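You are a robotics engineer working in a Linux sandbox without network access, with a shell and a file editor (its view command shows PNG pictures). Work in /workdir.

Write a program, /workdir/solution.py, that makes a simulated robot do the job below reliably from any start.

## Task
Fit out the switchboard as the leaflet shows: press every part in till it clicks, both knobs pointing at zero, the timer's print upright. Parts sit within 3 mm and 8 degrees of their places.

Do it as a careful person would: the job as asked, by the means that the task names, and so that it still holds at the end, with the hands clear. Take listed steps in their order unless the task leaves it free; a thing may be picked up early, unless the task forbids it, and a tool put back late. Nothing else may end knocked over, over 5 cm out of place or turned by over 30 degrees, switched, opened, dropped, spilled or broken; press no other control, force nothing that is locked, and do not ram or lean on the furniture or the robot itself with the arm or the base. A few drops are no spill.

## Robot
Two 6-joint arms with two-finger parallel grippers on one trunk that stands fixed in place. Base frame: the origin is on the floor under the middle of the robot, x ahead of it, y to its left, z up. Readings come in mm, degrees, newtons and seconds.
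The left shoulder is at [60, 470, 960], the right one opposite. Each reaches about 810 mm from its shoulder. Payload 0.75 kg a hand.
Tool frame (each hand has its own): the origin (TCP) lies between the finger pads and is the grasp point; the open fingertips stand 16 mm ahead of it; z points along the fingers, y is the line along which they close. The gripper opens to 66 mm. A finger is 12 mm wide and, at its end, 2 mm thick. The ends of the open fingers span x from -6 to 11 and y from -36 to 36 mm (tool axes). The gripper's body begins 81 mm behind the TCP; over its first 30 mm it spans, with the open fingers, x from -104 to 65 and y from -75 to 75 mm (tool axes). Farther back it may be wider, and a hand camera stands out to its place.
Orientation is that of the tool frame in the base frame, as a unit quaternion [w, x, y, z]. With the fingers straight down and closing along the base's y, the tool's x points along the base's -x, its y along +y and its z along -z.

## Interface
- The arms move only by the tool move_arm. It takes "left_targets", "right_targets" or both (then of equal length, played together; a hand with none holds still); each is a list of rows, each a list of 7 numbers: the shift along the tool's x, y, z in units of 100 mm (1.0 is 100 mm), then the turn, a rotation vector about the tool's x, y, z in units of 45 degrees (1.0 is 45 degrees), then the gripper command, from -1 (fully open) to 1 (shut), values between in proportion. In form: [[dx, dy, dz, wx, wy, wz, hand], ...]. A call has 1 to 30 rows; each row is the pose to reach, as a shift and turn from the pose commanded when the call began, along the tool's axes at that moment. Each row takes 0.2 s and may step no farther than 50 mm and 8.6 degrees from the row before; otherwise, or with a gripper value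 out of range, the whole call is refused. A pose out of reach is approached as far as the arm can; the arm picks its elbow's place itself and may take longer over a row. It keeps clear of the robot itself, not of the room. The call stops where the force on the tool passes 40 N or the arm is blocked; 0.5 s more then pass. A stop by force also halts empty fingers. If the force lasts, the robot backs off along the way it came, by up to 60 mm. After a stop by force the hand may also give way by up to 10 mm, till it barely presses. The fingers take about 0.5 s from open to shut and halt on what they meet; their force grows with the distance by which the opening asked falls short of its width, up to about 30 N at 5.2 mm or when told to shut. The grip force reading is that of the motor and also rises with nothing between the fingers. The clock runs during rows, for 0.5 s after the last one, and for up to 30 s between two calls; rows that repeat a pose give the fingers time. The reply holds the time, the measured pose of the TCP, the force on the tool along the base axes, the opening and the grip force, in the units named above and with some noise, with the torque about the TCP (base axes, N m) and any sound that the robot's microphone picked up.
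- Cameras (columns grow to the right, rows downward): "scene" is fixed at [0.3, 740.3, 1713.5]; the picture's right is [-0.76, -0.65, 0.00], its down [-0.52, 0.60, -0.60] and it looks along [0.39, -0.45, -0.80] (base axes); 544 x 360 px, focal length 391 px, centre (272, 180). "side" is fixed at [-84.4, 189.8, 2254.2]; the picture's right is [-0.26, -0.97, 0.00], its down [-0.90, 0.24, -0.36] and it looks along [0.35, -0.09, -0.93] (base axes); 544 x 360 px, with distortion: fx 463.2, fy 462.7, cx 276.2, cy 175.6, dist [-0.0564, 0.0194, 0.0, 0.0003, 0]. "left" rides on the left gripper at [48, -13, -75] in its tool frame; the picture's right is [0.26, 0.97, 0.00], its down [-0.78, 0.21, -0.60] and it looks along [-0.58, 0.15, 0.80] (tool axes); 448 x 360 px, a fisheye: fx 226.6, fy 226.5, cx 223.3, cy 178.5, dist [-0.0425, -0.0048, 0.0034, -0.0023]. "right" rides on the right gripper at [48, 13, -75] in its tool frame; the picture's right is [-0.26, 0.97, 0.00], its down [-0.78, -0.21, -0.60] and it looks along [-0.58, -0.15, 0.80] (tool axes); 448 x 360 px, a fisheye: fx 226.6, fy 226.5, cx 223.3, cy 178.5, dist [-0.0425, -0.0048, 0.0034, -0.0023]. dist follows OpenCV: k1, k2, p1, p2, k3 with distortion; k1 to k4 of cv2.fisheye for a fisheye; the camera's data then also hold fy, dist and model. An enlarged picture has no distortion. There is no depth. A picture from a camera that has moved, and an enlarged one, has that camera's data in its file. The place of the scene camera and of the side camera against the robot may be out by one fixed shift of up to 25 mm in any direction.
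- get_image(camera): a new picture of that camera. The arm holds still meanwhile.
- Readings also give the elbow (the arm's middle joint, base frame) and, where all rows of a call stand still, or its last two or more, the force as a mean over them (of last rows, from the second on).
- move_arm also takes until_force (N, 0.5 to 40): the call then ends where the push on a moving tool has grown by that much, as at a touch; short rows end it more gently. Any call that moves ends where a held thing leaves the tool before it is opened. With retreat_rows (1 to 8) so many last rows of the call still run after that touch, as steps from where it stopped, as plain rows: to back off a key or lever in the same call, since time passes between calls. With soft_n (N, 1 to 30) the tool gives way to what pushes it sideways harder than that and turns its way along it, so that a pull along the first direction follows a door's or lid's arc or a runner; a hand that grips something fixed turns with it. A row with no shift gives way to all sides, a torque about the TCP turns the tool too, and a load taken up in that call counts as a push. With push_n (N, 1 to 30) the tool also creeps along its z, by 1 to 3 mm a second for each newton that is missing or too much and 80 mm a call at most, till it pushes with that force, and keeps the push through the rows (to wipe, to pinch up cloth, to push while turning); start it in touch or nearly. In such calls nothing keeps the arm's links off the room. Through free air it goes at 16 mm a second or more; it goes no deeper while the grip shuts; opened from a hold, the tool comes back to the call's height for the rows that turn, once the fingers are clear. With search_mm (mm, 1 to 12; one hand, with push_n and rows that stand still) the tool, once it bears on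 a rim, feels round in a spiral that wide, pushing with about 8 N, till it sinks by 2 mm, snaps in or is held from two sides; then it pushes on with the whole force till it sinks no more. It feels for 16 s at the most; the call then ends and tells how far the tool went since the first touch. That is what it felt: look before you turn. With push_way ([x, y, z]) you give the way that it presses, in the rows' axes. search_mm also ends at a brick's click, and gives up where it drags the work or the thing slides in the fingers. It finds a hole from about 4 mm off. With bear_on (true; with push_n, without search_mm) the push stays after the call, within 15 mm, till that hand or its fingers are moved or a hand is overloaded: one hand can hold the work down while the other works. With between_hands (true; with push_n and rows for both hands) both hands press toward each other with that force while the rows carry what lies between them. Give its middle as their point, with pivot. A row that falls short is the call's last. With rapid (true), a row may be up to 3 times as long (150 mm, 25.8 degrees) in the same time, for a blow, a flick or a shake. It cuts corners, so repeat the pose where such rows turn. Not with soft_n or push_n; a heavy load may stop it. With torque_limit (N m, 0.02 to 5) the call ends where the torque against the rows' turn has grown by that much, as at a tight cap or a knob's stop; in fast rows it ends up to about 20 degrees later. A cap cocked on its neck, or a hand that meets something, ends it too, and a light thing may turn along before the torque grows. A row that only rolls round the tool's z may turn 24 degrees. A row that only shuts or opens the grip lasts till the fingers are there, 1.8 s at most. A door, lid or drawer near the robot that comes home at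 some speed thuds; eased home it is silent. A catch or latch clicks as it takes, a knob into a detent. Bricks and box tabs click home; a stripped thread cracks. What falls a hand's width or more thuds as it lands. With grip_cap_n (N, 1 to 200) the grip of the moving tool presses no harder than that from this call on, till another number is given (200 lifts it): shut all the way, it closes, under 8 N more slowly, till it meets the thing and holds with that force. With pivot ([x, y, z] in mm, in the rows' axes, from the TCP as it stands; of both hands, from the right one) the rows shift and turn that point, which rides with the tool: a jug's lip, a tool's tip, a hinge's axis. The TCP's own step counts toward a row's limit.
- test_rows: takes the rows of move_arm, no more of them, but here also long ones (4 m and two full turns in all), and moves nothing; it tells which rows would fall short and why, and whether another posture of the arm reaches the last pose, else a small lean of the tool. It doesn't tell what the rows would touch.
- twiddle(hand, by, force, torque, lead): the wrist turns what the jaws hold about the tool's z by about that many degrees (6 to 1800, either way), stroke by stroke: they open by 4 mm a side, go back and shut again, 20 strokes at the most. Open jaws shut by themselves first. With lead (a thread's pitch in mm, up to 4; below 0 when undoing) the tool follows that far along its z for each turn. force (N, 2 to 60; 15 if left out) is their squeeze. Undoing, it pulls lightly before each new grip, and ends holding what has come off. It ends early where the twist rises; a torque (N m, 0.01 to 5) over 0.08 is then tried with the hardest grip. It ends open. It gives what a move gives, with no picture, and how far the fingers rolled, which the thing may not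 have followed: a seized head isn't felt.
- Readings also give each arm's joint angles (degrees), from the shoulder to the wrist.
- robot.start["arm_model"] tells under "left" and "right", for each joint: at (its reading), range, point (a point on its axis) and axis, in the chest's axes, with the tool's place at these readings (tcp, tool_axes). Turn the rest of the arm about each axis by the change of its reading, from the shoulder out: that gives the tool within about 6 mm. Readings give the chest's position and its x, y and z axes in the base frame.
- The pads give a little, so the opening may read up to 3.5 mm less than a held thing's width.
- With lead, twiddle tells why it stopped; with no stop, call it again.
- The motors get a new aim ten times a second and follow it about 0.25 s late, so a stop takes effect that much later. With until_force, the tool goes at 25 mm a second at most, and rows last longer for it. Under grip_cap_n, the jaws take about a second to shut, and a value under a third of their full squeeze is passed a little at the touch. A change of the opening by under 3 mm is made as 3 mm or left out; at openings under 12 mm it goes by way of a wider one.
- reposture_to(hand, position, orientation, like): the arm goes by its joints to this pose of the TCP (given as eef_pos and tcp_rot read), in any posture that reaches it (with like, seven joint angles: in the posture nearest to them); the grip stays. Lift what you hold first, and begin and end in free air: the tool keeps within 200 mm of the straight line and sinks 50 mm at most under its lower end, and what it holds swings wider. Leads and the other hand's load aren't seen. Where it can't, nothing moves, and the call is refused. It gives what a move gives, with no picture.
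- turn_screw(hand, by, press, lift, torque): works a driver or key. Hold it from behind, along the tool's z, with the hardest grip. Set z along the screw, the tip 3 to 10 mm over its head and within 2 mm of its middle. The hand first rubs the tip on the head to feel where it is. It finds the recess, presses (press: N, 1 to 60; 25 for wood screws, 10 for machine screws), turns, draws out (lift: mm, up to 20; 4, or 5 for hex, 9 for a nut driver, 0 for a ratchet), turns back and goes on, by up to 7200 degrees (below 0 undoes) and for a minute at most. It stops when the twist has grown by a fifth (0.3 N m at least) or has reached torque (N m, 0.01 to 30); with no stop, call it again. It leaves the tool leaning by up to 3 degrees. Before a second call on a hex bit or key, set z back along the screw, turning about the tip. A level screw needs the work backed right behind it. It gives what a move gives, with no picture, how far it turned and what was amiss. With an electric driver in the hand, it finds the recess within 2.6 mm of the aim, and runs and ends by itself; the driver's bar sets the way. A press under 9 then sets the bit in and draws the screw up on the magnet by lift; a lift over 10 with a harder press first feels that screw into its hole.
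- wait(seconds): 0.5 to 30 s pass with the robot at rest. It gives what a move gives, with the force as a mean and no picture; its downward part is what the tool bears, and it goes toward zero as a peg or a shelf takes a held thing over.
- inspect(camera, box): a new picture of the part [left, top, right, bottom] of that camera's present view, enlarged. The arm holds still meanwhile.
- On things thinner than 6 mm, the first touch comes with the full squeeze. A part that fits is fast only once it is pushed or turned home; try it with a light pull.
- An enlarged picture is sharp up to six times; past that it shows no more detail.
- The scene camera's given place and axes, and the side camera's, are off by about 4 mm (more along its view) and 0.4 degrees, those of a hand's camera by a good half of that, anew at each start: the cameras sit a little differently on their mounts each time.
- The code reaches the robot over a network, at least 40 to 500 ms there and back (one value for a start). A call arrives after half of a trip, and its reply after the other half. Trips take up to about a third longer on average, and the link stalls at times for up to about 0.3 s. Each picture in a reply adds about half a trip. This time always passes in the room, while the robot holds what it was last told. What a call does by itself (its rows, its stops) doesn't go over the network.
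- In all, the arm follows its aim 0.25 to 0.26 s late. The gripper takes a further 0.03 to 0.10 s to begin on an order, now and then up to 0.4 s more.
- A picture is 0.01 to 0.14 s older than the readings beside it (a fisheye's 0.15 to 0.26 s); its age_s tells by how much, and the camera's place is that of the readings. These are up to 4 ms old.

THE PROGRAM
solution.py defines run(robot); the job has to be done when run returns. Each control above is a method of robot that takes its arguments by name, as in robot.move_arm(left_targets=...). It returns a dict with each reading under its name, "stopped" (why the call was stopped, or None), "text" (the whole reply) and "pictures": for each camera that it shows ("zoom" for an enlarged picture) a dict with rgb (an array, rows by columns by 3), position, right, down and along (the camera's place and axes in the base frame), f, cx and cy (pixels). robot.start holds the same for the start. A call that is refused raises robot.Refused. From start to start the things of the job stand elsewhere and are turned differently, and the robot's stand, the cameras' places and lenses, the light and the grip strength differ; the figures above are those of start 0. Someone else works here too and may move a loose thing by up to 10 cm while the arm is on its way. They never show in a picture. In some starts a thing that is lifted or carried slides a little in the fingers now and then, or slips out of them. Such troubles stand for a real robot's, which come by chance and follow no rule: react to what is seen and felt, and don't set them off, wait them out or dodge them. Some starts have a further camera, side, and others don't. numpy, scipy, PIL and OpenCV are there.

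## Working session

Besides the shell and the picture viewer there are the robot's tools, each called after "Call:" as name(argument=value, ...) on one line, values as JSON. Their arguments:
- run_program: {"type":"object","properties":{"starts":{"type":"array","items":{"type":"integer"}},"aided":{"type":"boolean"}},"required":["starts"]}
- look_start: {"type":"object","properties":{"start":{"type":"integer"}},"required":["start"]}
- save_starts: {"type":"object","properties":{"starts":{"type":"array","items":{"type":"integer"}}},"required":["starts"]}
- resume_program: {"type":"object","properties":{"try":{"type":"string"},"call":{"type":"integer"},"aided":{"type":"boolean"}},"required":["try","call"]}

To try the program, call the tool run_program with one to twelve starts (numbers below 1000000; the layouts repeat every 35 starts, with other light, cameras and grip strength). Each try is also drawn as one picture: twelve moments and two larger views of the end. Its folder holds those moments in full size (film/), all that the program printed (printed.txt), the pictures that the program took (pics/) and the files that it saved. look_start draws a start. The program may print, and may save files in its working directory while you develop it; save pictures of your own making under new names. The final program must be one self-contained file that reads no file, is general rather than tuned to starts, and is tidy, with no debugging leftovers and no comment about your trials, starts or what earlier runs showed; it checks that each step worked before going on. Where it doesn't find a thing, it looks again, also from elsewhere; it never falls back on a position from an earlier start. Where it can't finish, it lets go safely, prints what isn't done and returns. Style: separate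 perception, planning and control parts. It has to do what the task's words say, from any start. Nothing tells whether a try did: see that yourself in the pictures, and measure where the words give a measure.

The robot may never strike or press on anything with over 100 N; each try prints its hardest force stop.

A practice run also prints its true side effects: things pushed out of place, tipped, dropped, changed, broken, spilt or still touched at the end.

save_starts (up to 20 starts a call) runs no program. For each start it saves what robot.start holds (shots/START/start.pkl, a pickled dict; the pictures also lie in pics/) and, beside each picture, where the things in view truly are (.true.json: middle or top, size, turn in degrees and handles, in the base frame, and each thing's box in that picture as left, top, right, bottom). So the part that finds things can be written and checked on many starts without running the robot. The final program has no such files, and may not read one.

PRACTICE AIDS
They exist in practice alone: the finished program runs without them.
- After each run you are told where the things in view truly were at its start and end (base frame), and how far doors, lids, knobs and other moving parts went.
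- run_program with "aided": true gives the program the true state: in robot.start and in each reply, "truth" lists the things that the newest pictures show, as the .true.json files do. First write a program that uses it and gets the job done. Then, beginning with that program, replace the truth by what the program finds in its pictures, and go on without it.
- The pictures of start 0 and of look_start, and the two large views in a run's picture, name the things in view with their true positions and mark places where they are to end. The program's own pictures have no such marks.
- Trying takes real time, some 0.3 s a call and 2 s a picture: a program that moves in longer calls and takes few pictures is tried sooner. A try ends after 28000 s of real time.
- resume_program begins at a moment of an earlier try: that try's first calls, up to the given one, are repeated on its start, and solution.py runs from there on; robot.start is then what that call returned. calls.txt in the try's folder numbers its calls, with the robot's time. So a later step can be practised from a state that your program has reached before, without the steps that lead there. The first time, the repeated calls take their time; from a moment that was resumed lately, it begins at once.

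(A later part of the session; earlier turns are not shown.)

```bash
cd /workdir; cat src/f_kin.py; cat src/h_arm.py
```

```text
# ======================================================================================
# The arms: kinematics, the gripper's shape and the calibration against the board.
# ======================================================================================

SIDES = ("left", "right")
UPPER_ARM, FOREARM, HAND_LENGTH = (59.55, 300.0), 300.0, 199.7
FULL_OPENING = 66.0
DOWN = turn("y", 180)
# The +y finger of a shut gripper in slices: z, x from, x to, y from, y to
FINGER = ((16, -2.5, 7.5, 0, 1.5), (-39, -17.5, 22.5, 3, 25), (-56, -24, 33, 4, 27), (-85, -24, 33, 4, 27))
# Rail, wrist, camera housing and hand camera: x, y and z ranges
GRIPPER_BODY = (((-30, 25), (-76, 76), (-115, -81)), ((-38, 38), (-35, 35), (-230, -115)),
                ((-113, -56), (-26, 26), (-148, -98)), ((40, 66), (-26, 26), (-90, -66)))


class Linkage:
    """Kinematics of one arm."""

    def __init__(self, model, chest):
        turning = [i for i, axis in enumerate(model["axis"]) if np.linalg.norm(axis) > 0.5]
        self.turning = turning
        self.limits = np.array(model["range"])[turning]
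        self.shoulder = np.array(model["point"][1]) + chest
        self.sense = np.sign(model["axis"][0][2])

    def frames(self, q):
        """The pose of each joint (its axis: z, y, y, z, y, z) and at last that of the tool."""
        s, q = self.sense, np.asarray(q).T
        links = (pose(self.shoulder) @ turn("z", s * q[0]), turn("y", q[1]),
                 shift(UPPER_ARM[0], 0, UPPER_ARM[1]) @ turn("y", q[2]),
                 shift(0, 0, FOREARM) @ turn("z", s * q[3]), turn("y", q[4]), turn("z", s * q[5]),
                 shift(0, 0, HAND_LENGTH))
        return list(itertools.accumulate(links, np.matmul))

    def forward(self, q):
        return self.frames(q)[-1]

    def jacobian(self, q, point=None):
        """Shift (mm) and turn (degrees) of a point that rides on the tool, per degree of each joint."""
        *joints, tool = self.frames(q)
        axes = np.array([T[:3, 1] if i in (1, 2, 4) else self.sense * T[:3, 2] for i, T in enumerate(joints)])
        levers = (tool[:3, 3] if point is None else point) - np.array([T[:3, 3] for T in joints])
        return np.r_[np.radians(np.cross(axes, levers)).T, axes.T]

    def solve(self, tool):
        """The joint angles for one pose or many, elbow up and wrist bent forward; NaN where it is too far."""
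        wrist = tool[..., :3, 3] - HAND_LENGTH * tool[..., :3, 2] - self.shoulder
        upper, crank = np.hypot(*UPPER_ARM), np.arctan2(*UPPER_ARM)
        cos = ((wrist ** 2).sum(-1) - upper ** 2 - FOREARM ** 2) / (2 * upper * FOREARM)
        bend = np.arccos(np.where(abs(cos) < 1, cos, np.nan))
        waist = np.arctan2(wrist[..., 1], wrist[..., 0])
        shoulder = (np.arctan2(np.hypot(wrist[..., 0], wrist[..., 1]), wrist[..., 2]) - crank
                    - np.arctan2(FOREARM * np.sin(bend), upper + FOREARM * cos))
        pitch = shoulder + bend + crank
        along = np.stack([np.cos(waist) * np.sin(pitch), np.sin(waist) * np.sin(pitch), np.cos(pitch)], -1)
        across = np.stack([-np.sin(waist), np.cos(waist), 0 * waist], -1)
        M = np.stack([np.cross(across, along), across, along], -2) @ tool[..., :3, :3]
        return np.degrees(np.stack([self.sense * waist, shoulder, bend + crank,
                                    self.sense * np.arctan2(M[..., 1, 2], M[..., 0, 2]),
                                    np.arccos(np.clip(M[..., 2, 2], -1, 1)),
                                    self.sense * np.arctan2(M[..., 2, 1], -M[..., 2, 0])], -1))

    def elbow(self, q):
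        waist, shoulder = np.radians(self.sense * q[..., 0]), np.radians(q[..., 1]) + np.arctan2(*UPPER_ARM)
        return self.shoulder + np.hypot(*UPPER_ARM) * np.stack(
            [np.cos(waist) * np.sin(shoulder), np.sin(waist) * np.sin(shoulder), np.cos(shoulder)], -1)

    def sharpen(self, q, tool):
        """Coarsely read joint angles, brought in line with the finer reading of the tool's pose."""
        for _ in range(2):
            now = self.forward(q)
            miss = np.r_[tool[:3, 3] - now[:3, 3], pose_step(tool @ inverse(now))[3:]]
            J = self.jacobian(q)
            q = q + np.linalg.solve(J.T @ J + 0.02 * np.eye(6), J.T @ miss)
        return q


def finger_corners(opening, side):
    return np.array([(x, side * (opening / 2 + y), z) for z, *span in FINGER
                     for x in span[:2] for y in span[2:]])


def finger_cover(mount, opening, grow=2.0):
    """A test for the points (camera's axes) that the gripper hides from its own camera."""
    hulls = [ConvexHull(finger_corners(opening, side)).equations for side in (-1, 1)]
    eye = mount[:3, 3]

    def covered(points):
        points = apply(mount, points)
        hidden = points[:, 2] < -70
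        for planes in hulls:
            closing = (points - eye) @ planes[:, :3].T
            at = -(planes[:, :3] @ eye + planes[:, 3] - grow) / np.where(abs(closing) < 1e-9, 1e-9, closing)
            near, far = np.where(closing < 0, at, -1).max(1), np.where(closing > 0, at, 9).min(1)
            hidden |= (near < far) & (near < 1) & (far > 0)
        return hidden

    return covered


class Calibration:
    """Joint offsets, hand-camera mounts and the board's pose, from all sightings of the board."""

    ARM_SLACK = np.array([1, 0.6, 0.6, 4, 3, 4, 2.5, 2.5, 4, 0.3, 0.3, 0.3])
    NOISE = np.diag([0.35, 0.35, 0.35, 0.13, 0.13, 0.1]) ** 2

    def __init__(self, linkages, mounts, board):
        self.linkages, self.given_mounts = linkages, mounts
        self.slack = np.r_[200, 200, 15, 30, self.ARM_SLACK, self.ARM_SLACK]
        self.prior = np.r_[board[:2, 3], TABLE_HEIGHT + BOARD_SIZE[2], heading(board[:2, 0]), np.zeros(24)]
        self.values = self.prior.copy()
        self.sightings = []

    def _arm(self, side, values=None):
        at = 4 + 12 * SIDES.index(side)
        return (self.values if values is None else values)[at:at + 12]

    def board(self, values=None):
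        values = self.values if values is None else values
        return pose(values[:3]) @ turn("z", values[3])

    def offsets(self, side):
        return self._arm(side)[:6]

    def mount(self, side, values=None):
        return self.given_mounts[side] @ step_pose(self._arm(side, values)[6:])

    def camera(self, side, q, values=None):
        return self.linkages[side].forward(q + self._arm(side, values)[:6]) @ self.mount(side, values)

    def _miss(self, values, side, q, seen_at, whiten):
        expected = inverse(self.camera(side, q, values)) @ self.board(values)
        return whiten @ pose_step(inverse(seen_at) @ expected)

    def add(self, side, q, seen_at, spread):
        """Take in the board's pose as a hand's camera saw it, with that pose's covariance."""
        eye = inverse(seen_at)[:3, 3]
        about_eye = np.eye(6)
        about_eye[:3, 3:] = np.radians(np.cross(eye, np.eye(3))).T
        whiten = np.linalg.inv(np.linalg.cholesky(spread + about_eye @ self.NOISE @ about_eye.T))
        self.sightings.append((side, q, seen_at, whiten))
        for _ in range(3):
            normal = np.diag(1 / self.slack ** 2)
            rhs = normal @ (self.prior - self.values)
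            for sighting in self.sightings:
                miss = self._miss(self.values, *sighting)
                J = np.zeros((6, len(self.values)))
                first = 4 + 12 * SIDES.index(sighting[0])
                for i in (*range(4), *range(first, first + 12)):
                    J[:, i] = (self._miss(self.values + 0.01 * np.eye(28)[i], *sighting) - miss) / 0.01
                weight = 1 / (1 + miss @ miss / 30) if sighting is not self.sightings[-1] or _ else 1.0
                normal += weight * J.T @ J
                rhs -= weight * J.T @ miss
            self.values = self.values + np.linalg.solve(normal, rhs)




# ======================================================================================
# Control of one arm.
# ======================================================================================

class Trouble(Exception):
    """A step didn't work."""


class Arm:
    """One arm.  Joint angles are as read; poses are true ones, by way of the calibration.

    The joints are soft and stick, so the arm keeps book of its aim, the angles last commanded,
    and allows for how far each joint lags behind that.  A stop or an overload changes the aim
    by an unknown amount: the arm is then astray until it has been reset in free air.
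    """

    STIFFNESS = np.array([2.0, 4.0, 8.0, 1.3, 1.7, 0.8])    # N m a degree

    def __init__(self, robot, side):
        self.robot, self.side = robot, side
        self.linkage = Linkage(robot.start["arm_model"][side], np.array([0, 0, robot.start["chest position"][2]]))
        self.calibration = None
        self.note(robot.start)
        self.lens = View(robot.start["pictures"][side])
        self.given_mount = inverse(self.read_pose) @ self.lens.pose
        self.outward = np.sign(self.linkage.shoulder[1])
        self.rest = self.linkage.solve(shift(300, 600 * self.outward, 1020) @ turn("z", 30 * self.outward) @ DOWN)
        self.aim, self.astray, self.grip = self.q.copy(), True, -1.0
        self.load = self.hold = None        # the part in the hand, and its pose in the tool's frame
        self.clicked = False

    def note(self, reply):
        w, x, y, z = reply[self.side + "_tcp_rot"]
        self.read_pose = pose(reply[self.side + "_eef_pos"], Rotation.from_quat([x, y, z, w]).as_matrix())
        read = np.array(reply[self.side + "_joint angles"])[self.linkage.turning]
        self.q = self.linkage.sharpen(read, self.read_pose)
        self.opening = reply[self.side + "_opening"]
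        self.force = np.array(reply[self.side + "_contact_force"])

    def tool_at(self, q):
        return self.linkage.forward(q + self.calibration.offsets(self.side))

    @property
    def tool(self):
        return self.tool_at(self.q)

    def joints_for(self, tool):
        return self.linkage.solve(tool) - self.calibration.offsets(self.side)

    def miss(self, tool, point=(0, 0, 0)):
        """How far a point of the tool is from where it would be in some pose."""
        return apply(self.tool, point) - apply(tool, point)

    @staticmethod
    def lag(q, way):
        """Where the joints come to rest against their aim, after moving that way."""
        sag = np.array([0, 0.72 + 0.02 * q[1], 0.3, 0, 0.03, 0])
        friction = np.array([0.16, 0.82 + 0.008 * q[1], 0.3, 0.2, 0.15, 0.12])
        return sag - friction * way

    def lag_down(self, tool, way=1):
        """The lag as the tool comes straight down to a pose, or (way -1) goes straight up from it."""
        q = self.joints_for(tool)
        return self.lag(q, way * np.where(q > self.joints_for(shift(0, 0, 5) @ tool), 1, -1))

    def give(self, tool, point, force):
        """How far the joints give way when a point of the tool exerts a force."""
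        J = self.linkage.jacobian(self.linkage.solve(tool), apply(tool, point))
        return np.degrees(force @ J[:3]) / 1000 / self.STIFFNESS

    # ---- Commands

    def command(self, control, aim, **arguments):
        """Use one of the robot's controls to reach an aim, and take in its reply."""
        try:
            reply = control(**arguments)
        except self.robot.Refused as refusal:
            raise Trouble(f"refused: {refusal}") from None
        self.note(reply)
        heard = str(reply.get("heard"))
        if reply.get("heard"): print("      heard", heard)  #DBG
        self.clicked = "pop" not in heard and (self.clicked or "snap" in heard or "click" in heard)
        cut_short = reply["stopped"] or "out of reach" in reply["text"]
        self.aim = self.q - self.lag(self.q, 0) if cut_short else np.array(aim)
        self.astray |= bool(cut_short) or np.linalg.norm(self.force) > 36
        if cut_short or "leant on" in reply["text"]:
            print("      ", [l for l in reply["text"].split("\n") if "reach" in l or "leant" in l])  #DBG
            raise Trouble(reply["stopped"] or "the arm was hindered")

    def reset(self, q):
        """Go to some joint angles through free air; the aim is then known for sure."""
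        tool = self.linkage.forward(q)
        x, y, z, w = Rotation.from_matrix(tool[:3, :3]).as_quat()
        self.command(self.robot.reposture_to, q, hand=self.side, position=tool[:3, 3].tolist(),
                     orientation=[w, x, y, z], like=np.insert(q, 2, 0).tolist())
        self.astray = False

    def send(self, aims):
        """Play one row for each aim."""
        for i in range(0, len(aims), 30):
            back = inverse(self.linkage.forward(self.aim))
            rows = [[*(pose_step(back @ self.linkage.forward(q)) / np.repeat([100, 45], 3)).tolist(), self.grip]
                    for q in aims[i:i + 30]]
            self.command(self.robot.move_arm, aims[i:i + 30][-1], **{self.side + "_targets": rows})

    def play(self, aims, pace=45.0):
        """Go through some aims, with as many rows between them as it takes to keep each within the pace."""
        if not np.isfinite(aims).all():
            raise Trouble("out of reach")
        rows, last = [], self.aim
        for aim in aims:
            n = 1
            while True:
                part = np.linspace(last, aim, n + 1)
                poses = self.linkage.forward(part)
                steps = np.array([gap(a, b) for a, b in zip(poses, poses[1:])])
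                excess = max(steps[:, 0].max() / pace, steps[:, 1].max() / min(8.2, pace / 3))
                if excess <= 1:
                    break
                n = max(n + 1, int(n * excess))
            rows += list(part[1:])
            last = aim
        self.send(rows)

    def set_opening(self, opening):
        """Set the opening for the next move."""
        self.grip = float(np.clip(1 - 2 * opening / FULL_OPENING, -1, 1))

    def move_fingers(self, opening):
        self.set_opening(opening)
        self.send([self.aim] * 2)

    def look(self, point=None, radius=None):
        """A sight from the hand's camera: all that it shows, or enlarged round a point."""
        mount = self.calibration.mount(self.side)
        if point is None:
            picture = self.robot.get_image(camera=self.side)["pictures"][self.side]
        else:
            seen = apply(inverse(self.tool @ mount), [point])
            size = np.array(self.lens.rgb.shape[1::-1])
            half = np.clip(self.lens.focal[0] * radius / np.linalg.norm(seen), 38, 150)
            middle = np.clip(self.lens.pixels(seen)[0], half, size - half)
            box = [int(edge) for edge in (*(middle - half), *(middle + half))]
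            picture = self.robot.inspect(camera=self.side, box=box)["pictures"]["zoom"]
        view = View(picture)
        self.q = self.linkage.sharpen(self.q, view.pose @ inverse(self.given_mount))
        return view, self.tool @ mount, finger_cover(mount, self.opening)

    # ---- Fine moves

    def lower(self, tool, height, lag=None):
        """Come straight down to a height over a pose, in short stages.  Tells whether nothing held the tool up."""
        lag = self.lag_down(tool) if lag is None else lag
        start = self.miss(tool)[2]
        stages = np.linspace(start, height, int(abs(start - height) / 14) + 2)
        for above, below in zip(stages, stages[1:]):
            heights = np.interp((0.4, 0.75, 1, 1), (0, 1), (above, below))
            self.play([self.joints_for(shift(0, 0, z) @ tool) - lag for z in heights], 20)
            if self.miss(tool)[2] > below + (5 if self.force[2] > 10 else 11):
                return False
        return True

    def steady_lag(self, tool):
        """The lag for going on down from close by, which keeps the corrections that have been made to the aim."""
        lag = self.q - self.aim
        lag[1] = min(lag[1], self.lag_down(tool)[1] + 0.2)
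        return lag

    def lower_on(self, tool, height):
        return self.lower(tool, height, self.steady_lag(tool))

    def servo(self, tool, within, tries=4):
        """Correct the aim till the tool is within some millimetres of a pose that is close by."""
        q = self.joints_for(tool)
        for _ in range(tries):
            if gap(self.tool, tool)[0] < within:
                break
            miss = q - self.q
            way = np.sign(miss) * (abs(miss) > 0.08)
            fresh = q - self.lag(q, 0.8 * way)
            aim = self.aim + 0.9 * miss * abs(way)
            aim = np.where((fresh - aim) * way > 0, fresh, aim)
            self.play([np.clip(aim, fresh - 1.2, fresh + 1.2)] * 2)

    def approach(self, tool, height, within):
        """Come straight down to just that height over a pose."""
        if not self.lower(tool, height + 3):
            raise Trouble("something is in the way")
        self.servo(shift(0, 0, height) @ tool, within)

    def lift(self, height):
        """Go straight up, as far as the arm reaches."""
        tool = self.tool
        aims = self.joints_for(np.array([shift(0, 0, share * height) @ tool for share in (0.1, 0.3, 0.6, 1, 1)]))
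        self.play(aims[np.isfinite(posture_cost(self.linkage, aims, slack=-4))] - self.lag_down(tool, -1), 20)
        if self.astray:
            self.reset(self.q - self.lag(self.q, 0))

    def ease(self):
        """Stop pressing on whatever the tool touches."""
        self.play([self.q - self.lag(self.q, 0)] * 2)

    def bear(self, tool, point, force):
        """Press down with a point of the tool, on the vertical through a pose."""
        tool = shift(0, 0, self.miss(tool, point)[2] - 1.5) @ tool
        q = self.joints_for(tool)
        lag = self.lag(q, 0)
        lag[1] = self.lag_down(tool)[1]
        self.play([q - lag + self.give(tool, point, np.array([0, 0, -force]))] * 3)

    def rub(self, tool, point, start, width):
        """Set the tool down in a pose and rub a point of it to and fro there; yields its height after each stroke.

        The strokes are the waist's, which sticks least, and creep away from the shoulder, from start to width,
        so that the shoulder bears down all the while.
        """
        outward = self.linkage.frames(self.linkage.solve(tool))[0][:3, 0]
        axes = np.array([outward, np.cross((0, 0, 1), outward), (0, 0, 1)])
        self.servo(pose((start, 0, 3) @ axes) @ tool, 1.0)
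        print("    over", axes @ self.miss(tool, point))  #DBG
        self.lower_on(pose(start * outward) @ tool, -4.5)
        spot = axes @ self.miss(tool, point)
        print("    down", spot, self.force)  #DBG
        yield spot[2]
        side, drags, bias = 1 if spot[1] < 0 else -1, {1: 1.5, -1: 1.5}, 0.0
        for ahead in np.arange(start, width + 1, 0.65):
            goal = pose((ahead + bias, side * width, spot[2]) @ axes) @ tool
            q = self.joints_for(goal)
            way = np.sign(q - self.joints_for(pose((-1, -5 * side, 0) @ axes) @ goal))
            aim = q - self.lag(q, way) + self.give(goal, point, (0, side * drags[side], -4) @ axes)
            if not np.isfinite(aim).all():
                return
            self.play([*np.linspace(self.aim, aim, 5)[1:], aim])
            spot = axes @ self.miss(tool, point)
            print("    rub %.1f %.1f %.1f" % (ahead, bias, drags[side]), spot, axes @ self.force)  #DBG
            yield spot[2]
            drags[side] = np.clip(drags[side] + 0.4 * (width - side * spot[1]), 0, 4)
            bias, side = np.clip(bias + 0.4 * (ahead - spot[0]), -4, 4), -side
```

```bash
cd /workdir; cat src/g_plan.py
```

```text
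# ======================================================================================
# Planning: which arm takes a part how, where it is put down on the way, and the paths.
# ======================================================================================

HOVER = 45.0          # straight up and down over each pick and each place
FINGER_ROOM = 8.0     # between each open finger and the part, when taking it
RELEASE_ROOM = 4.0    # and when letting go


def box_surface(ranges, spacing):
    ticks = [np.linspace(a, b, int(np.ceil((b - a) / spacing)) + 1) for a, b in ranges]
    grid = np.array(list(itertools.product(*ticks)))
    return grid[((grid == grid.min(0)) | (grid == grid.max(0))).any(1)]


BODY_POINTS = np.concatenate([box_surface(ranges, 20) for ranges in GRIPPER_BODY])
# The ways in which the tool may point more or less down
LEANS = np.array([turn("z", toward) @ turn("y", tilt) @ turn("z", roll - toward) @ DOWN for tilt in range(0, 61, 10)
                  for toward in range(0, 360 if tilt else 1, 20) for roll in range(0, 360, 30)])


@functools.lru_cache(None)
def gripper_points(shut, wide):
    """Points on the gripper, its fingers swept between two openings, and the grade of room that each needs."""
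    slices, points, grades = np.array(FINGER)[::-1], [], []
    for z in (16, 11, 5, -2, -10, -19, -29, -39, -52, -66, -80):
        x0, x1, y0, y1 = (np.interp(z, slices[:, 0], slices[:, i]) for i in range(1, 5))
        ring = box_surface(((x0, x1), (shut / 2 + y0, wide / 2 + y1), (z, z)), 6 if z > -15 else 14)
        points += [ring, ring * [1, -1, 1]]
        grades += [0 if z > -15 else 1] * 2 * len(ring)
    return np.concatenate(points + [BODY_POINTS]), np.array(grades + [2] * len(BODY_POINTS))


class Terrain:
    """The height of everything on the table, widened by several grades of safety room."""

    ORIGIN, SIZE, CELL = np.array([100, -750]), (450, 750), 2.0
    SIDEWAYS, UPWARD = (2, 6, 10, 20, 40), np.array([1.5, 4, 7, 18, 40])

    def __init__(self, solids):
        height = np.full(self.SIZE, TABLE_HEIGHT, np.float32)
        for solid in sorted(solids, key=lambda corners: corners[:, 2].max()):
            cells = np.round((solid[:, :2] - self.ORIGIN) / self.CELL * 16).astype(np.int32)
            cv2.fillConvexPoly(height, cv2.convexHull(cells[:, ::-1].copy()), float(solid[:, 2].max()), shift=4)
        discs = (cv2.getStructuringElement(cv2.MORPH_ELLIPSE, (r + 1, r + 1)) for r in self.SIDEWAYS)
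        self.heights = np.array([cv2.dilate(height, disc) for disc in discs])

    def _cells(self, points):
        return tuple(((points[..., i] - self.ORIGIN[i]) / self.CELL + 0.5).astype(int).clip(0, self.SIZE[i] - 1)
                     for i in range(2))

    def room(self, poses, points, *gradings):
        """For each pose, the least height of the points that ride on it over what their grades ask."""
        points = points @ poses[:, :3, :3].transpose(0, 2, 1) + poses[:, None, :3, 3]
        cells = self._cells(points)
        rooms = [(points[..., 2] - self.heights[(grades, *cells)] - self.UPWARD[grades]).min(1) for grades in gradings]
        return rooms if len(rooms) > 1 else rooms[0]

    def clearance(self, spots):
        """How far each spot is from the nearest thing on the table."""
        bare = (self.heights[0] <= TABLE_HEIGHT).astype(np.uint8)
        return cv2.distanceTransform(bare, cv2.DIST_L2, 5)[self._cells(spots)] * self.CELL


class Grasp:
    """A way to hold a part: the tool's pose in the part's frame, the part's width there, and how poor a hold it is."""

    def __init__(self, tool, width, cost, wide=None):
        self.tool, self.width, self.cost = tool, width, cost
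        self.wide = wide or min(width + 2 * FINGER_ROOM, FULL_OPENING)
        self.loose = min(width + 2 * RELEASE_ROOM, FULL_OPENING)


def finger_gap(shape, tool, opening):
    return shape.distance(apply(tool, gripper_points(opening, opening)[0])).min()


@functools.lru_cache(None)
def grasps_of(kind):
    tilts = (0, 12, 24, 35, 44, 90, 135, 180) if kind.round else (
        0, 15, 28, 36, 41, 45, 49, 54, 62, 75, 90, 105, 120, 135, 150, 165, 180)
    tilts = {wrap(way * tilt) for tilt in tilts for way in (1, -1)}
    depths = ((6.5, 0), (4, 0.3)) if kind.radius < 38 else ((11, 0),)
    grasps = []
    for (hold, width), tilt, (depth, cost), flip in itertools.product(kind.holds, sorted(tilts), depths, (0, 180)):
        tool = hold @ turn("y", tilt) @ DOWN @ turn("z", flip) @ shift(-2.5, 0, depth - 16)
        grasp = Grasp(tool, width, cost + abs(hold[2, 1]) + abs(hold[0, 3]) / 20)
        if finger_gap(kind.shape, tool, width) > -0.8 and finger_gap(kind.shape, tool, width + 8) > 3:
            grasps.append(grasp)
    return grasps


def posture_cost(linkage, q, slack=3):
    """How awkward some joint angles are: small in the middle of the range, infinite where they won't do."""
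    margin = np.minimum(q - linkage.limits[:, 0], linkage.limits[:, 1] - q)
    margin[:, 2] = np.minimum(margin[:, 2], q[:, 2] - 24)
    margin[:, 4] = np.minimum(margin[:, 4], q[:, 4] - 10)
    roll = np.radians(linkage.sense * q[:, 5])
    margin[:, 4] = np.minimum(margin[:, 4], np.interp(np.cos(roll), (-1, 0.6, 0.95), (118, 112, 95)) - q[:, 4])
    cost = (2 * np.exp(-margin / 8)).sum(1) + (q[:, 3] / 120) ** 2 + 5 * np.exp((24 - q[:, 2]) / 4)
    return np.where(margin.min(1) > slack, cost, np.inf)


def chord(shape, T):
    """Where the y axis of a pose enters a shape and leaves it; NaN where it misses."""
    y = np.arange(-34, 34.1, 0.25)
    inside = y[shape.distance(apply(T, np.c_[0 * y, y, 0 * y])) < 0]
    return inside[[0, -1]] if len(inside) else np.full(2, np.nan)


def pinches_of(part):
    """The highest places at which the fingers get a hold on a part: (pose with y across it and z up, width)."""
    into = inverse(part.at)
    for hold, aside in itertools.product([part.at @ hold for hold, _ in part.kind.holds], (-8, -4, 0, 4, 8)):
        if abs(hold[2, 1]) < 0.3:
            for up in range(20, -1, -1):
                T = pose(hold[:3, 3]) @ turn("z", heading(hold[:2, 1]) - 90) @ shift(aside, 0, up)
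                ends = np.array([chord(part.kind.shape, into @ T @ shift(*near))
                                 for near in ((0, 0, 0), (0, 0, 2.5), (-2.5, 0, 0), (2.5, 0, 0))])
                if np.ptp(ends, axis=0).max() < 0.8:
                    yield T @ shift(0, ends[0].mean(), 0), np.ptp(ends[0])
                    break


class Move:
    """One part's way in one hand, to the pose put: on its seat, or on the table with stops more moves to go.

    In a rough move the hold is too poor to tell just how the part will lie.
    """

    def __init__(self, part, seat, side, grasp, put, stops, cost, rough=False):
        self.part, self.seat, self.side, self.grasp = part, seat, side, grasp
        self.put, self.stops, self.cost, self.rough = put, stops, cost, rough


class Planner:
    STOP_COST = 3.0     # of putting a part down on the way

    def __init__(self, arms, bench):
        self.arms, self.bench = arms, bench
        self.shunned = []       # (side, tool's pose) at which something went wrong

    def arm_costs(self, side, tools):
        """The cost to the arm of coming straight down to each pose."""
        arm = self.arms[side]
        cost = (np.degrees(np.arccos(np.clip(-tools[:, 2, 2], -1, 1))) / 60) ** 2
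        cost += np.maximum(*(posture_cost(arm.linkage, arm.joints_for(shift(0, 0, z) @ tools)) for z in (0, HOVER)))
        for other in (tool for other_side, tool in self.shunned if other_side == side):
            off = np.linalg.norm((tools - other)[:, :3] * [60, 60, 60, 1], axis=(1, 2))
            cost += 4 * np.exp(-(off / 30) ** 2)
        return cost

    def hand_costs(self, side, tools, spans, terrain):
        """The cost of the hand's coming straight down to each pose, its fingers sweeping that span of openings."""
        cost = self.arm_costs(side, tools)
        for span in np.unique(spans[np.isfinite(cost)], axis=0):
            points, grades = gripper_points(*span)
            live = np.flatnonzero(np.isfinite(cost) & (spans == span).all(1))
            for some in np.array_split(live, len(live) // 300 + 1):
                tight, roomy = terrain.room(tools[some], points, grades, grades + (grades > 0))
                cost[some] += np.where(tight > 0, np.clip(-roomy / 12, 0, 1.5), np.inf)
        return cost

    def grip_costs(self, kind, places, terrain, taking, wanted=None):
        """The cost of having a hand on a part, for each place of the part (rows) and each arm and grasp (columns)."""
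        grasps, places = grasps_of(kind), np.array(places)
        tools = np.array([grasp.tool for grasp in grasps])
        spans = np.array([(grasp.width, grasp.wide if taking else grasp.loose) for grasp in grasps])
        heights = np.einsum("pi,gij->pgj", places[:, 2, :3], tools[:, :3, :3])
        level = (heights[..., 2] < -np.cos(np.radians(57))) & (abs(heights[..., 1]) < 0.2)
        costs = np.full((len(places), len(SIDES), len(grasps)), np.inf)
        for i, side in enumerate(SIDES):
            p, g = np.nonzero(level if wanted is None else level & wanted.reshape(len(SIDES), -1)[i])
            costs[p, i, g] = self.hand_costs(side, places[p] @ tools[g], spans[g], terrain)
        return (costs + [grasp.cost for grasp in grasps]).reshape(len(places), -1)

    def take_costs(self, part, terrain):
        return self.grip_costs(part.kind, [part.at], terrain, True)[0]

    def seat_costs(self, kind, seat, terrain):
        """For each arm and grasp, the cost of seating a part, and the part's pose there."""
        goals = self.bench.board @ seat @ turn("z", np.arange(0, 360, kind.period or 15))
        costs = self.grip_costs(kind, shift(0, 0, -1) @ goals, terrain, False)
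        return costs.min(0), goals[costs.argmin(0)]

    def free_spots(self, kind, terrain):
        """Places on the table with room for a part, spread out, the handiest first."""
        grid = np.array(list(itertools.product(*(range(low + 40, high - 39, 10) for low, high in TABLE), [0])))
        spots = apply(self.bench.board, grid)[:, :2]
        room = terrain.clearance(spots)
        reaches = np.array([np.linalg.norm(spots - arm.linkage.shoulder[:2], axis=1) for arm in self.arms.values()])
        for_one = np.minimum(room, 100) - 0.25 * abs(reaches.min(0) - 400)
        for_both = np.minimum(room, 60) - 0.5 * reaches.max(0)
        chosen, free = [], (room > kind.radius + 8) & (reaches.min(0) < 640)
        for score in itertools.islice(itertools.cycle((for_one, for_both)), 20):
            if free.any():
                chosen.append(spots[np.argmax(np.where(free, score, -np.inf))])
                free &= np.linalg.norm(spots - chosen[-1], axis=1) > 50
        return chosen

    def plan(self, part, seat, terrain, aside=False):
        """The first move on a part's cheapest way to its seat, or None.  With aside it is put down at least once."""
        kind, grasps = part.kind, grasps_of(part.kind)
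        take = self.take_costs(part, terrain)
        if not np.isfinite(take).any():
            return None
        onward, puts = self.seat_costs(kind, seat, terrain)

        def best_move(stops):
            column = np.argmin(take + onward)
            return Move(part, seat, SIDES[column // len(grasps)], grasps[column % len(grasps)], puts[column], stops,
                        take[column] + onward[column])

        moves = [] if aside else [best_move(0)]
        if aside or moves[0].cost > self.STOP_COST + 2:
            places = self.places(kind, kind.stances, terrain)
            unsteady = 1.0 * (kind.round or kind is PORCELAIN_FUSE) * (abs(places[:, 2, 2:3]) < 0.05)
            costs = self.grip_costs(kind, places, terrain, True, np.isfinite(take) | np.isfinite(onward)) + unsteady
            for stops in (1, 2):
                if stops == 2:
                    if min(move.cost for move in moves) < 2 * self.STOP_COST + 4:
                        break
                    costs = self.grip_costs(kind, places, terrain, True) + unsteady
                    onward = (costs + (costs + direct).min(1)[:, None]).min(0) + self.STOP_COST
                direct = onward
                through = costs + (costs + onward).min(1)[:, None] + self.STOP_COST
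                onward, puts = through.min(0), places[through.argmin(0)]
                moves.append(best_move(stops))
        move = min(moves, key=lambda move: move.cost)
        return move if np.isfinite(move.cost) else None

    def pinches(self, part, terrain, least_room):
        """(cost, side, grasp) for taking a part by its top, where there is no room for a proper hold."""
        twist, slant, tilt, flip = np.array(list(itertools.product(
            (0,) if part.kind.round else range(-30, 31, 10), (-12, 0, 12), range(-60, 61, 5), (0, 180)))).T
        leans = turn("z", twist) @ turn("x", slant) @ turn("y", tilt) @ DOWN @ turn("z", flip) @ shift(-2.5, 0, -12.5)
        leans[:, :3, 3] += 1.5 * leans[:, :3, 0] * np.sign(leans[:, 2:3, 0])
        into, options = inverse(part.at), []
        for (hold, width), side in itertools.product(pinches_of(part), SIDES):
            tools = hold @ leans
            tools[:, 2, 3] -= 0.4 * width * abs(tools[:, 2, 1])
            costs = self.arm_costs(side, tools) / 4 + abs(twist) / 15 + abs(slant) / 10
            for wide in np.arange(round(width) + 9, FULL_OPENING + 4, 4).clip(0, FULL_OPENING):
                live = np.flatnonzero(np.isfinite(costs))
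                points, grades = gripper_points(wide, wide)
                fingers = points[grades < 2] @ tools[live, :3, :3].transpose(0, 2, 1) + tools[live, None, :3, 3]
                fits = part.kind.shape.distance(apply(into, fingers)).min(1) > 3.5
                if fits.any():
                    live, rooms = live[fits], self.bench.distance(fingers[fits], part).min(1)
                    good = (rooms > least_room) & (terrain.room(tools[live], BODY_POINTS, 1) > 0)
                    options += [(costs[i] + 8 * np.exp(-room / 4), side, Grasp(into @ tools[i], width, 0, wide))
                                for i, room in zip(live[good], rooms[good])]
                    costs[live] = np.inf
        return sorted(options, key=lambda option: option[0])

    def plan_pinch(self, part, seat, terrain, least_room):
        """A rough move that brings a part out into the open, lying as it does, or None."""
        options = self.pinches(part, terrain, least_room)[:3]
        if not options:
            return None
        places = self.places(part.kind, [pose(axes=part.at[:3, :3])], terrain)
        takes = self.grip_costs(part.kind, places, terrain, True)
        onward = np.minimum((takes + self.seat_costs(part.kind, seat, terrain)[0]).min(1), takes.min(1) + 6)
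        for cost, side, grasp in options:
            spans = np.tile((round(grasp.width), grasp.wide), (len(places), 1))
            costs = self.hand_costs(side, shift(0, 0, 2) @ places @ grasp.tool, spans, terrain) + onward
            if np.isfinite(costs.min()):
                return Move(part, seat, side, grasp, places[np.argmin(costs)], 1, cost + costs.min(), rough=True)
        return None

    def free_poses(self, arm, tools, terrain, grade):
        """Joint angles and cost for each pose of the open hand; the cost is infinite where it has no room."""
        q = arm.joints_for(tools)
        cost = posture_cost(arm.linkage, q)
        live = np.flatnonzero(np.isfinite(cost))
        cost[live[terrain.room(tools[live], gripper_points(FULL_OPENING, FULL_OPENING)[0], grade) < 0]] = np.inf
        return q, cost

    def calibration_poses(self, arm, terrain, count):
        """Joint angles, as unlike each other as can be, at which the hand's camera sees the board."""
        board = self.bench.board
        tools = np.array([board @ shift(x, arm.outward * y, z) @ turn("x", -arm.outward * inward) @ turn("y", pitch)
                          @ turn("z", roll) @ DOWN for x, y, z, inward, pitch, roll in itertools.product(
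                              (-90, -20), (30, 100, 170), (100, 160), (0, 22, 44), (-20, 8), range(-100, 101, 25))])
        q, cost = self.free_poses(arm, tools, terrain, 4)
        way = unit((np.linalg.inv(tools @ arm.calibration.mount(arm.side)) @ board)[:, :3, 3])
        good = (cost < 1.5) & (way[:, 2] > 0.8) & (way[:, 1] < 0.2 * way[:, 2])
        if not good.any():
            return []
        q, chosen = q[good], [np.argmax(way[good, 2])]
        while len(chosen) < count:
            chosen.append(np.argmax(np.linalg.norm(q[:, None] - q[chosen], axis=2).min(1)))
        return [q[chosen[0]]] + sorted(q[chosen[1:]], key=lambda angles: angles[5])

    def viewpoint(self, point, terrain, eyes=(), facing=None):
        """The best (arm, joint angles) for a close look at a point.

        eyes: from where it has been looked at already; facing: the direction of a face that is to be seen.
        """
        tools = pose(point) @ np.concatenate([LEANS[::5] @ shift(0, 0, -distance) for distance in (100, 150, 220)])
        around = point + np.array([(20, 0, 0), (-20, 0, 0), (0, 20, 0), (0, -20, 0)])
        options = []
        for arm in self.arms.values():
            q, costs = self.free_poses(arm, tools, terrain, 3)
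            for i in np.flatnonzero(np.isfinite(costs)):
                eye = (tools[i] @ arm.calibration.mount(arm.side))[:3, 3]
                ray = unit(eye - point)
                cost = costs[i] + ((np.degrees(np.arccos(ray[2])) - 22) / 15) ** 2 + np.linalg.norm(eye - point) / 100
                cost += 6 * self.bench.hides(eye, around).mean()
                cost += sum(4 * np.exp(12 * (ray @ unit(other - point) - 1)) for other in eyes)
                cost += 0 if facing is None else 30 * max(0.5 - ray @ facing, 0)
                options.append((cost, arm, q[i]))
        return min(options, key=lambda option: option[0])[1:] if options else None

    def put_costs(self, arm, places, terrain):
        """The cost of bringing the part in a hand, as it lies in the fingers now, down to each place."""
        spans = np.full((len(places), 2), round(arm.opening) + 1) + (0, 2 * RELEASE_ROOM)
        return self.hand_costs(arm.side, np.array(places) @ inverse(arm.hold), np.minimum(spans, FULL_OPENING), terrain)

    def places(self, kind, stances, terrain):
        return np.array([resting(kind, *spot, turn("z", angle) @ stance) for spot in self.free_spots(kind, terrain)
                         for stance in stances for angle in range(0, 360, 30 if kind.round else 20)])

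    def way_out(self, arm, terrain):
        """A place on the table for the part in a hand, or None: where it came from, or a free one."""
        part, kind = arm.load, arm.load.kind
        came_from = [part.at] * bool(gap(part.at, grounded(kind, part.at))[0] < 1)
        hanging = self.places(kind, [pose(axes=(arm.tool @ arm.hold)[:3, :3])], terrain)
        for places in (came_from, self.places(kind, kind.stances, terrain), hanging):
            costs = self.put_costs(arm, places, terrain) if len(places) else []
            if np.isfinite(costs).any():
                return places[np.argmin(costs)]
        costs = self.arm_costs(arm.side, hanging @ inverse(arm.hold))
        return hanging[np.argmin(costs)] if np.isfinite(costs).any() else None

    def presses(self, point, terrain):
        """The cheapest (arm, tool's pose) that has the shut fingertips on a point, or None."""
        tips = gripper_points(0, 0)[0]
        tips = tips[tips[:, 2] == tips[:, 2].max()]
        heights = LEANS[:, 2, :3] @ tips.T
        shares = np.exp(-2 * (heights - heights.min(1, keepdims=True)))
        contacts = shares @ tips / shares.sum(1, keepdims=True)
        tools = np.array([pose(point) @ lean @ pose(-contact) for lean, contact in zip(LEANS, contacts)])
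        costs = np.array([self.hand_costs(side, shift(0, 0, 4) @ tools, np.zeros((len(tools), 2)), terrain)
                          for side in SIDES]) + 3 * (1 + LEANS[:, 2, 2])
        side, lean = np.unravel_index(np.argmin(costs), costs.shape)
        return (self.arms[SIDES[side]], tools[lean]) if np.isfinite(costs.min()) else None

    def route(self, side, start, goal, terrain, opening, load=(), grade=3):
        """Joint angles to pass on the way from start to goal, or None.

        load: points of what the hand holds, in the tool's frame.
        """
        arm = self.arms[side]
        points, _ = gripper_points(round(opening), round(opening))
        points = np.concatenate([points, np.reshape(load, (-1, 3))])

        def room(q):
            return terrain.room(arm.tool_at(q), points, grade)

        def clear(a, b, tight=0.0):
            q = np.linspace(a, b, int(abs(a - b).max() / 2) + 2)
            return np.isfinite(posture_cost(arm.linkage, q[1:], slack=-3)).all() and room(q).min() >= tight

        def exits(q):
            """(cost, way) for ways from q up to where there is room all round."""
            tool = arm.tool_at(q)
            inward = unit((arm.linkage.shoulder - tool[:3, 3]) * [1, 1, 0])
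            close = terrain.room(tool[None], points, 1)[0]
            for back, up in itertools.product((0, 40, 90, 160), (0, 20, 45, 80, 130, 200, 280)):
                n = (back + up) // 25 + 1
                tools = np.array([pose(share * (back * inward + [0, 0, up])) @ tool for share in np.arange(n + 1) / n])
                way = arm.joints_for(tools)
                if (np.isfinite(posture_cost(arm.linkage, way[1:], slack=-3)).all() and room(way[-1:])[0] >= 0
                        and terrain.room(tools, points, 1).min() >= min(close - 1, 0)):
                    yield up + 1.5 * back, list(way[1:]) if up + back else []

        pairs = sorted(itertools.product(exits(start), exits(goal)), key=lambda pair: pair[0][0] + pair[1][0])
        for (_, out), (_, back) in pairs[:250]:
            if clear(([start] + out)[-1], ([goal] + back)[-1]):
                return out + back[::-1] + [goal]
        return None
```

```bash
cd /workdir; cat src/i_skills.py
```

```text
# ======================================================================================
# Control: the skills that the job is made of.
# ======================================================================================

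class Fitter:
    """Both arms at the bench: one works while the other rests."""

    # Where a hand looks over the table from: x, y outward, z, and its lean forward
    LOOKOUTS = ((400, 60, 1050, 25), (350, 60, 1030, -5), (370, 300, 1050, 0), (480, 300, 1050, 18))
    RUBS = ((-1.2, 2), (-3, 3), (-4, 4), (-2, 3))    # where each search for a seat's mouth starts, and its half width
    HELD_PUSHES = (5, 10, 15, 19, 23)               # newtons; under more, a part would slide in the fingers
    TOP_PUSHES = (8, 16, 22, 26, 30, 33, 38, 44, 50)

    def __init__(self, robot):
        self.arms = {side: Arm(robot, side) for side in SIDES}
        self.calibration = Calibration({side: arm.linkage for side, arm in self.arms.items()},
                                       {side: arm.given_mount for side, arm in self.arms.items()},
                                       shift(480, 0, TABLE_HEIGHT + BOARD_SIZE[2]))
        for arm in self.arms.values():
            arm.calibration = self.calibration
        self.bench = Bench(self.calibration)
        self.planner = Planner(self.arms, self.bench)
        self.busy = self.goal = None        # the arm at work, and the pose that it is making for

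    def terrain(self, *without):
        return Terrain(self.bench.solids(without))

    def rest(self):
        if self.busy:
            self.busy.set_opening(FULL_OPENING)
            self.travel(self.busy, self.busy.rest)
            self.busy = None

    def travel(self, arm, q):
        """Bring an arm to some joint angles, clear of everything on the table."""
        if arm is not self.busy:
            self.rest()
            self.busy = arm
        load = apply(arm.hold, arm.load.kind.shape.corners) if arm.load else ()
        opening = max(arm.opening, (1 - arm.grip) / 2 * FULL_OPENING)
        way = self.planner.route(arm.side, arm.q, q, self.terrain(arm.load), opening, load)
        if way is None:
            raise Trouble("no free way")
        arm.play([point - arm.lag(point, 0) for point in way + [q]])
        if arm.astray or abs(arm.q - q).max() > 2:
            print("      travel miss", arm.q - q)  #DBG
            arm.reset(q - arm.lag(q, 0))

    def hover(self, arm, tool):
        self.goal = (arm.side, tool)
        self.travel(arm, arm.joints_for(shift(0, 0, HOVER) @ tool))

    # ---- Looking

    def calibrate(self, arm):
        """Find the board with an arm's camera, and the arm's errors from how it sees the board in many postures."""
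        for x, y in ((370, 110), (350, 250), (400, -30)):
            self.rest()
            self.busy = arm
            q = arm.joints_for(shift(x, arm.outward * y, 1040) @ turn("y", -5) @ DOWN)
            arm.play([q, q])
            sight = arm.look()
            T, support, spread = search_board(*sight, lean=4)
            print(arm.side, "board %.2f" % support, T[:3, 3])  #DBG
            if support > 0.33:
                break
        else:
            raise Trouble("the board isn't in sight")
        self.calibration.add(arm.side, arm.q, inverse(sight[1]) @ T, spread)
        supports = []  #DBG
        for q in self.planner.calibration_poses(arm, self.terrain(), 7):
            self.travel(arm, q)
            sight = arm.look()
            T, support, spread = fit_shape([sight], BOARD, self.bench.board, (8, 8, 8, 2, 2, 2), (14, 9, 5, 3, 2))
            supports.append(support)  #DBG
            if support > 0.45:
                self.calibration.add(arm.side, arm.q, inverse(sight[1]) @ T, spread)
        print("   ", np.array(supports), self.calibration.offsets(arm.side))  #DBG

    def overlook(self, arm, aside=0.0):
        """Sights of the table from an arm's lookouts."""
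        sights = []
        for x, y, z, lean in self.LOOKOUTS:
            tool = shift(x, arm.outward * (y + aside) + self.bench.board[1, 3] / 2, z) @ turn("y", -lean) @ DOWN
            q, cost = self.planner.free_poses(arm, tool[None], self.terrain(), 3)
            if np.isfinite(cost[0]):
                arm.set_opening(FULL_OPENING)
                self.travel(arm, q[0])
                sights.append(arm.look())
        return sights

    def study(self, kind, point):
        """The part of that kind near a point, from close looks, or None if there is none."""
        part, facing, eyes, doubt = None, None, [], 1.0
        for _ in range(4):
            viewpoint = self.planner.viewpoint(point, self.terrain(), eyes, facing)
            if viewpoint is None:
                break
            arm, q = viewpoint
            arm.set_opening(FULL_OPENING)
            self.travel(arm, q)
            sight = arm.look(point, kind.radius + 35)
            eyes.append(sight[1][:3, 3])
            T, quality = Closeup(sight, self.bench, kind, point).locate()
            dbg_save("study %s %.2f" % (kind.name, quality), sight, (kind.shape, T))  #DBG
            print("  study", kind.name, arm.side, point, "%.2f" % quality, dbg_error(kind, T), marks_show(sight, kind, T))  #DBG
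            if quality > 0.55:
                part = Part(kind, grounded(kind, T), doubtful=not marks_show(sight, kind, T))
                point, facing, doubt = part.middle, T[:3, 2], 0.0
                if not part.doubtful:
                    break
            else:
                facing, doubt = None, doubt + (1.0 if quality < 0.35 else 0.4)
                if doubt >= 2:
                    return None
        return part

    def see_loose(self, arm, part):
        """The pose of a part on the table, as a hand over it sees it."""
        closeup = Closeup(arm.look(part.middle, part.kind.radius + 25), self.bench, part.kind, part.middle)
        guesses = [part.at] + closeup.guesses(settled_attitudes(part.kind, part.at))
        T, quality = max(map(closeup.fit, guesses), key=lambda fit: fit[1])
        dbg_save("pick %.2f" % quality, closeup.sight, (part.kind.shape, T))  #DBG
        print("    see %.2f" % quality, (T - part.at)[:3, 3], "%.1f" % gap(T, part.at)[1], dbg_error(part.kind, T))  #DBG
        if quality < 0.45:
            raise Trouble("the part isn't where it was")
        return T

    def see_load(self, arm):
        """Measure how the part lies in the fingers; gives the sight."""
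        kind, guess = arm.load.kind, arm.tool @ arm.hold
        sight = arm.look(apply(guess, kind.middle - (0, 0, 6)), kind.radius + 18)
        T, support = fit_held(sight, kind, guess, arm.hold[1, :3])
        dbg_save("held %.2f" % support, sight, (kind.shape, T))  #DBG
        print("    held %.1f %.2f" % (arm.opening, support), pose_step(inverse(guess) @ T))  #DBG
        if support < 0.4:
            raise Trouble("the part isn't held as it should be")
        arm.hold = inverse(arm.tool) @ T
        return sight

    def see_board(self, sights, guess, kind, at):
        """The board's pose as it shows in some sights, in which a part hides some of it."""
        T, support, _ = fit_shape([covered_by(sight, kind.shape, at) for sight in sights], BOARD, guess,
                                  (3, 3, 3, 1, 1, 1), (8, 5, 3, 2))
        print("    board %.2f" % support, pose_step(inverse(guess) @ T))  #DBG
        return T if support > 0.35 else guess

    def see_seated(self, arm, kind, place):
        """A place on the board as a hand over it sees it, and how far the part there is from it (None if unseen)."""
        board = self.bench.board
        sights = [arm.look(), arm.look(apply(board @ place, kind.middle), kind.radius + 20)]
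        goal = self.see_board(sights, board, kind, board @ place) @ place
        T, support = fit_seated(sights[1], kind, goal)
        dbg_save("seat %.2f" % support, sights[1], (kind.shape, T), (BOARD, goal @ inverse(place)))  #DBG
        error = pose_step(inverse(goal) @ T)
        print("    seat %.2f" % support, error)  #DBG
        return goal, error if support > 0.4 and np.linalg.norm(error[:2]) < 4 else None

    # ---- Handling

    def pick(self, move):
        """Take a part.  Where it isn't quite as it was thought to be, only that is noted, and False given."""
        arm, part, grasp = self.arms[move.side], move.part, move.grasp
        arm.set_opening(grasp.wide)
        self.hover(arm, part.at @ grasp.tool)
        if part.seat is None:
            T = self.see_loose(arm, part)
            distance, angle = gap(part.at, grounded(part.kind, T))
            part.at = grounded(part.kind, T)
            if distance > 12 or angle > 7:
                return False
        else:
            goal, error = self.see_seated(arm, part.kind, part.place)
            if error is None:
                part.seat = None
                raise Trouble("the part isn't on its seat")
            T = goal @ step_pose(error)
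        take = T @ grasp.tool
        arm.approach(take, 18, 1.5)
        if arm.lower_on(take, 1):
            arm.servo(take, 1.5, 3)
        print("    at pick", arm.miss(take), arm.force)  #DBG
        if gap(arm.tool, take)[0] > 5:
            raise Trouble("the hand doesn't get to the part")
        arm.move_fingers(0)
        if arm.opening < 4 or abs(arm.opening + 1 - grasp.width) > 3 and not move.rough:
            print("    width", arm.opening, grasp.width)  #DBG
            arm.move_fingers(grasp.wide)
            raise Trouble("the fingers didn't shut on the part")
        arm.load, arm.hold, part.seat = part, inverse(arm.tool) @ T, None
        arm.hold[1, 3] = inverse(grasp.tool)[1, 3]
        arm.lift(HOVER)
        if arm.opening < 4:
            raise Trouble("the part has slipped out")
        if not move.rough:
            self.see_load(arm)
        return True

    def check_room(self, arm, move):
        """Make sure that the hand has room where the part is to go, as it holds the part now."""
        distance, angle = gap(inverse(arm.hold), move.grasp.tool)
        if distance > 3.5 or angle > 5:
            print("    off plan %.1f %.1f" % (distance, angle))  #DBG
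            if np.isinf(self.planner.put_costs(arm, [shift(0, 0, 1.5) @ move.put], self.terrain(arm.load))[0]):
                raise Trouble("the part lies wrongly in the fingers")

    def carry(self, arm, move):
        """Bring the part in the hand over the place where it is to go."""
        if move.rough:
            self.hover(arm, move.put @ inverse(arm.hold))
            return
        self.check_room(arm, move)
        for _ in range(3):
            self.hover(arm, move.put @ inverse(arm.hold))
            self.see_load(arm)
            self.check_room(arm, move)
            if gap(arm.tool, shift(0, 0, HOVER) @ move.put @ inverse(arm.hold))[0] < 15:
                break

    def let_go(self, arm):
        arm.ease()
        arm.load.at = arm.tool @ arm.hold
        arm.move_fingers(arm.opening + 1 + 2 * RELEASE_ROOM)
        arm.load = None
        arm.lift(HOVER)

    def put_down(self, arm, place, anyhow=False):
        """Set the part in the hand down on the table, from over that place; with anyhow, wherever it comes to bear."""
        part, tool = arm.load, place @ inverse(arm.hold)
        if arm.lower(tool, 11):
            arm.servo(shift(0, 0, 8) @ tool, 2)
            lag = arm.steady_lag(tool)
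            for depth in range(2, 26, 2):
                arm.lower(tool, -depth, lag)
                print("    put", arm.miss(tool), arm.force)  #DBG
                if arm.miss(tool)[2] > 2.5 - depth:
                    break
        if arm.miss(tool)[2] > 6 and not anyhow:
            raise Trouble("something is in the way")
        self.let_go(arm)
        part.at = grounded(part.kind, part.at)

    def feel_in(self, arm, mouth, start, width):
        """Set the part in the hand on the mouth of its seat, and rub it about there.  Tells whether it sank in."""
        tool, tip = mouth @ inverse(arm.hold), apply(arm.hold, (0, 0, arm.load.kind.bottom))
        if any(height < -2.2 for height in arm.rub(tool, tip, start, width)):
            return True
        if arm.miss(tool, tip)[2] < -0.8:
            arm.bear(pose(arm.miss(tool, tip)) @ tool, tip, 10)
            print("    trial push", arm.miss(tool, tip))  #DBG
        return arm.miss(tool, tip)[2] < -2.6

    def push(self, arm, tool, point, forces):
        """Press down, on the vertical through a pose, harder and harder till something clicks."""
        with contextlib.suppress(Trouble):
            for force in forces:
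                if not arm.clicked:
                    arm.bear(tool, point, force)
                    print("    push %d" % force, arm.miss(tool, point), arm.force)  #DBG

    def plug_in(self, arm, move):
        """Plug the part in the hand into its seat, from over that, and let go of it."""
        part, kind, board = arm.load, arm.load.kind, self.bench.board
        place = inverse(board) @ move.put
        for start, width in self.RUBS:
            if not arm.lower(board @ place @ inverse(arm.hold), kind.plug + 7):
                raise Trouble("something is in the way")
            sights = [self.see_load(arm), arm.look()]
            self.check_room(arm, move)
            board = self.see_board(sights, board, kind, arm.tool @ arm.hold)
            arm.clicked = False
            if self.feel_in(arm, shift(0, 0, kind.plug) @ board @ place, start, width):
                self.push(arm, board @ place @ inverse(arm.hold), arm.hold[:3, 3], self.HELD_PUSHES)
                if arm.clicked or self.stands_in(arm, kind, place):
                    part.seat, part.place = move.seat, place
                    self.let_go(arm)
                    return
            arm.lift(22)
        raise Trouble("the part doesn't go in")

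    def stands_in(self, arm, kind, place):
        """Whether the part in the hand is far enough in its seat to stand by itself."""
        arm.ease()
        error = self.see_seated(arm, kind, place)[1]
        return error is not None and error[2] < kind.plug - 2

    def press_on(self, part):
        """Press on top of a part that is plugged in."""
        goal = self.bench.board @ part.place
        press = self.planner.presses(apply(goal, (0, 0, part.kind.top)), self.terrain(part))
        if press is None:
            raise Trouble("no way to press on the part")
        arm, tool = press
        print("  press", arm.side, tool[:3, 2])  #DBG
        arm.set_opening(FULL_OPENING)
        self.hover(arm, tool)
        seen, error = self.see_seated(arm, part.kind, part.place)
        tool = shift(0, 0, part.kind.plug / 2 if error is None else error[2]) @ seen @ inverse(goal) @ tool
        arm.move_fingers(0)
        arm.approach(tool, 5, 1.2)
        arm.clicked = False
        arm.lower_on(tool, -2)
        self.push(arm, tool, (2.5, 0, 16), self.TOP_PUSHES)
        arm.lift(HOVER)

    def press_home(self, part):
        """See to it that a part that has just been plugged in is home.  Tells whether it is, and turned rightly."""
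        clicked = self.busy.clicked
        error = self.see_seated(self.busy, part.kind, part.place)[1]
        if not clicked or error is not None and error[2] > 3:
            self.press_on(part)
            clicked |= self.busy.clicked
            error = self.see_seated(self.busy, part.kind, part.place)[1]
        return clicked if error is None else (clicked or error[2] < 1.5) and abs(error[5]) < 6

    def free_hand(self):
        """Lift the working hand clear, and set down whatever it still holds."""
        arm = self.busy
        if arm.load and arm.load.seat is not None:
            self.let_go(arm)
        arm.lift(30)
        if arm.load and arm.opening < 1.5:
            arm.load.at, arm.load = grounded(arm.load.kind, arm.tool @ arm.hold), None
        if arm.load:
            place = self.planner.way_out(arm, self.terrain(arm.load))
            if place is None:
                raise Trouble("no place to put the part")
            self.hover(arm, place @ inverse(arm.hold))
            self.put_down(arm, place, anyhow=True)
```

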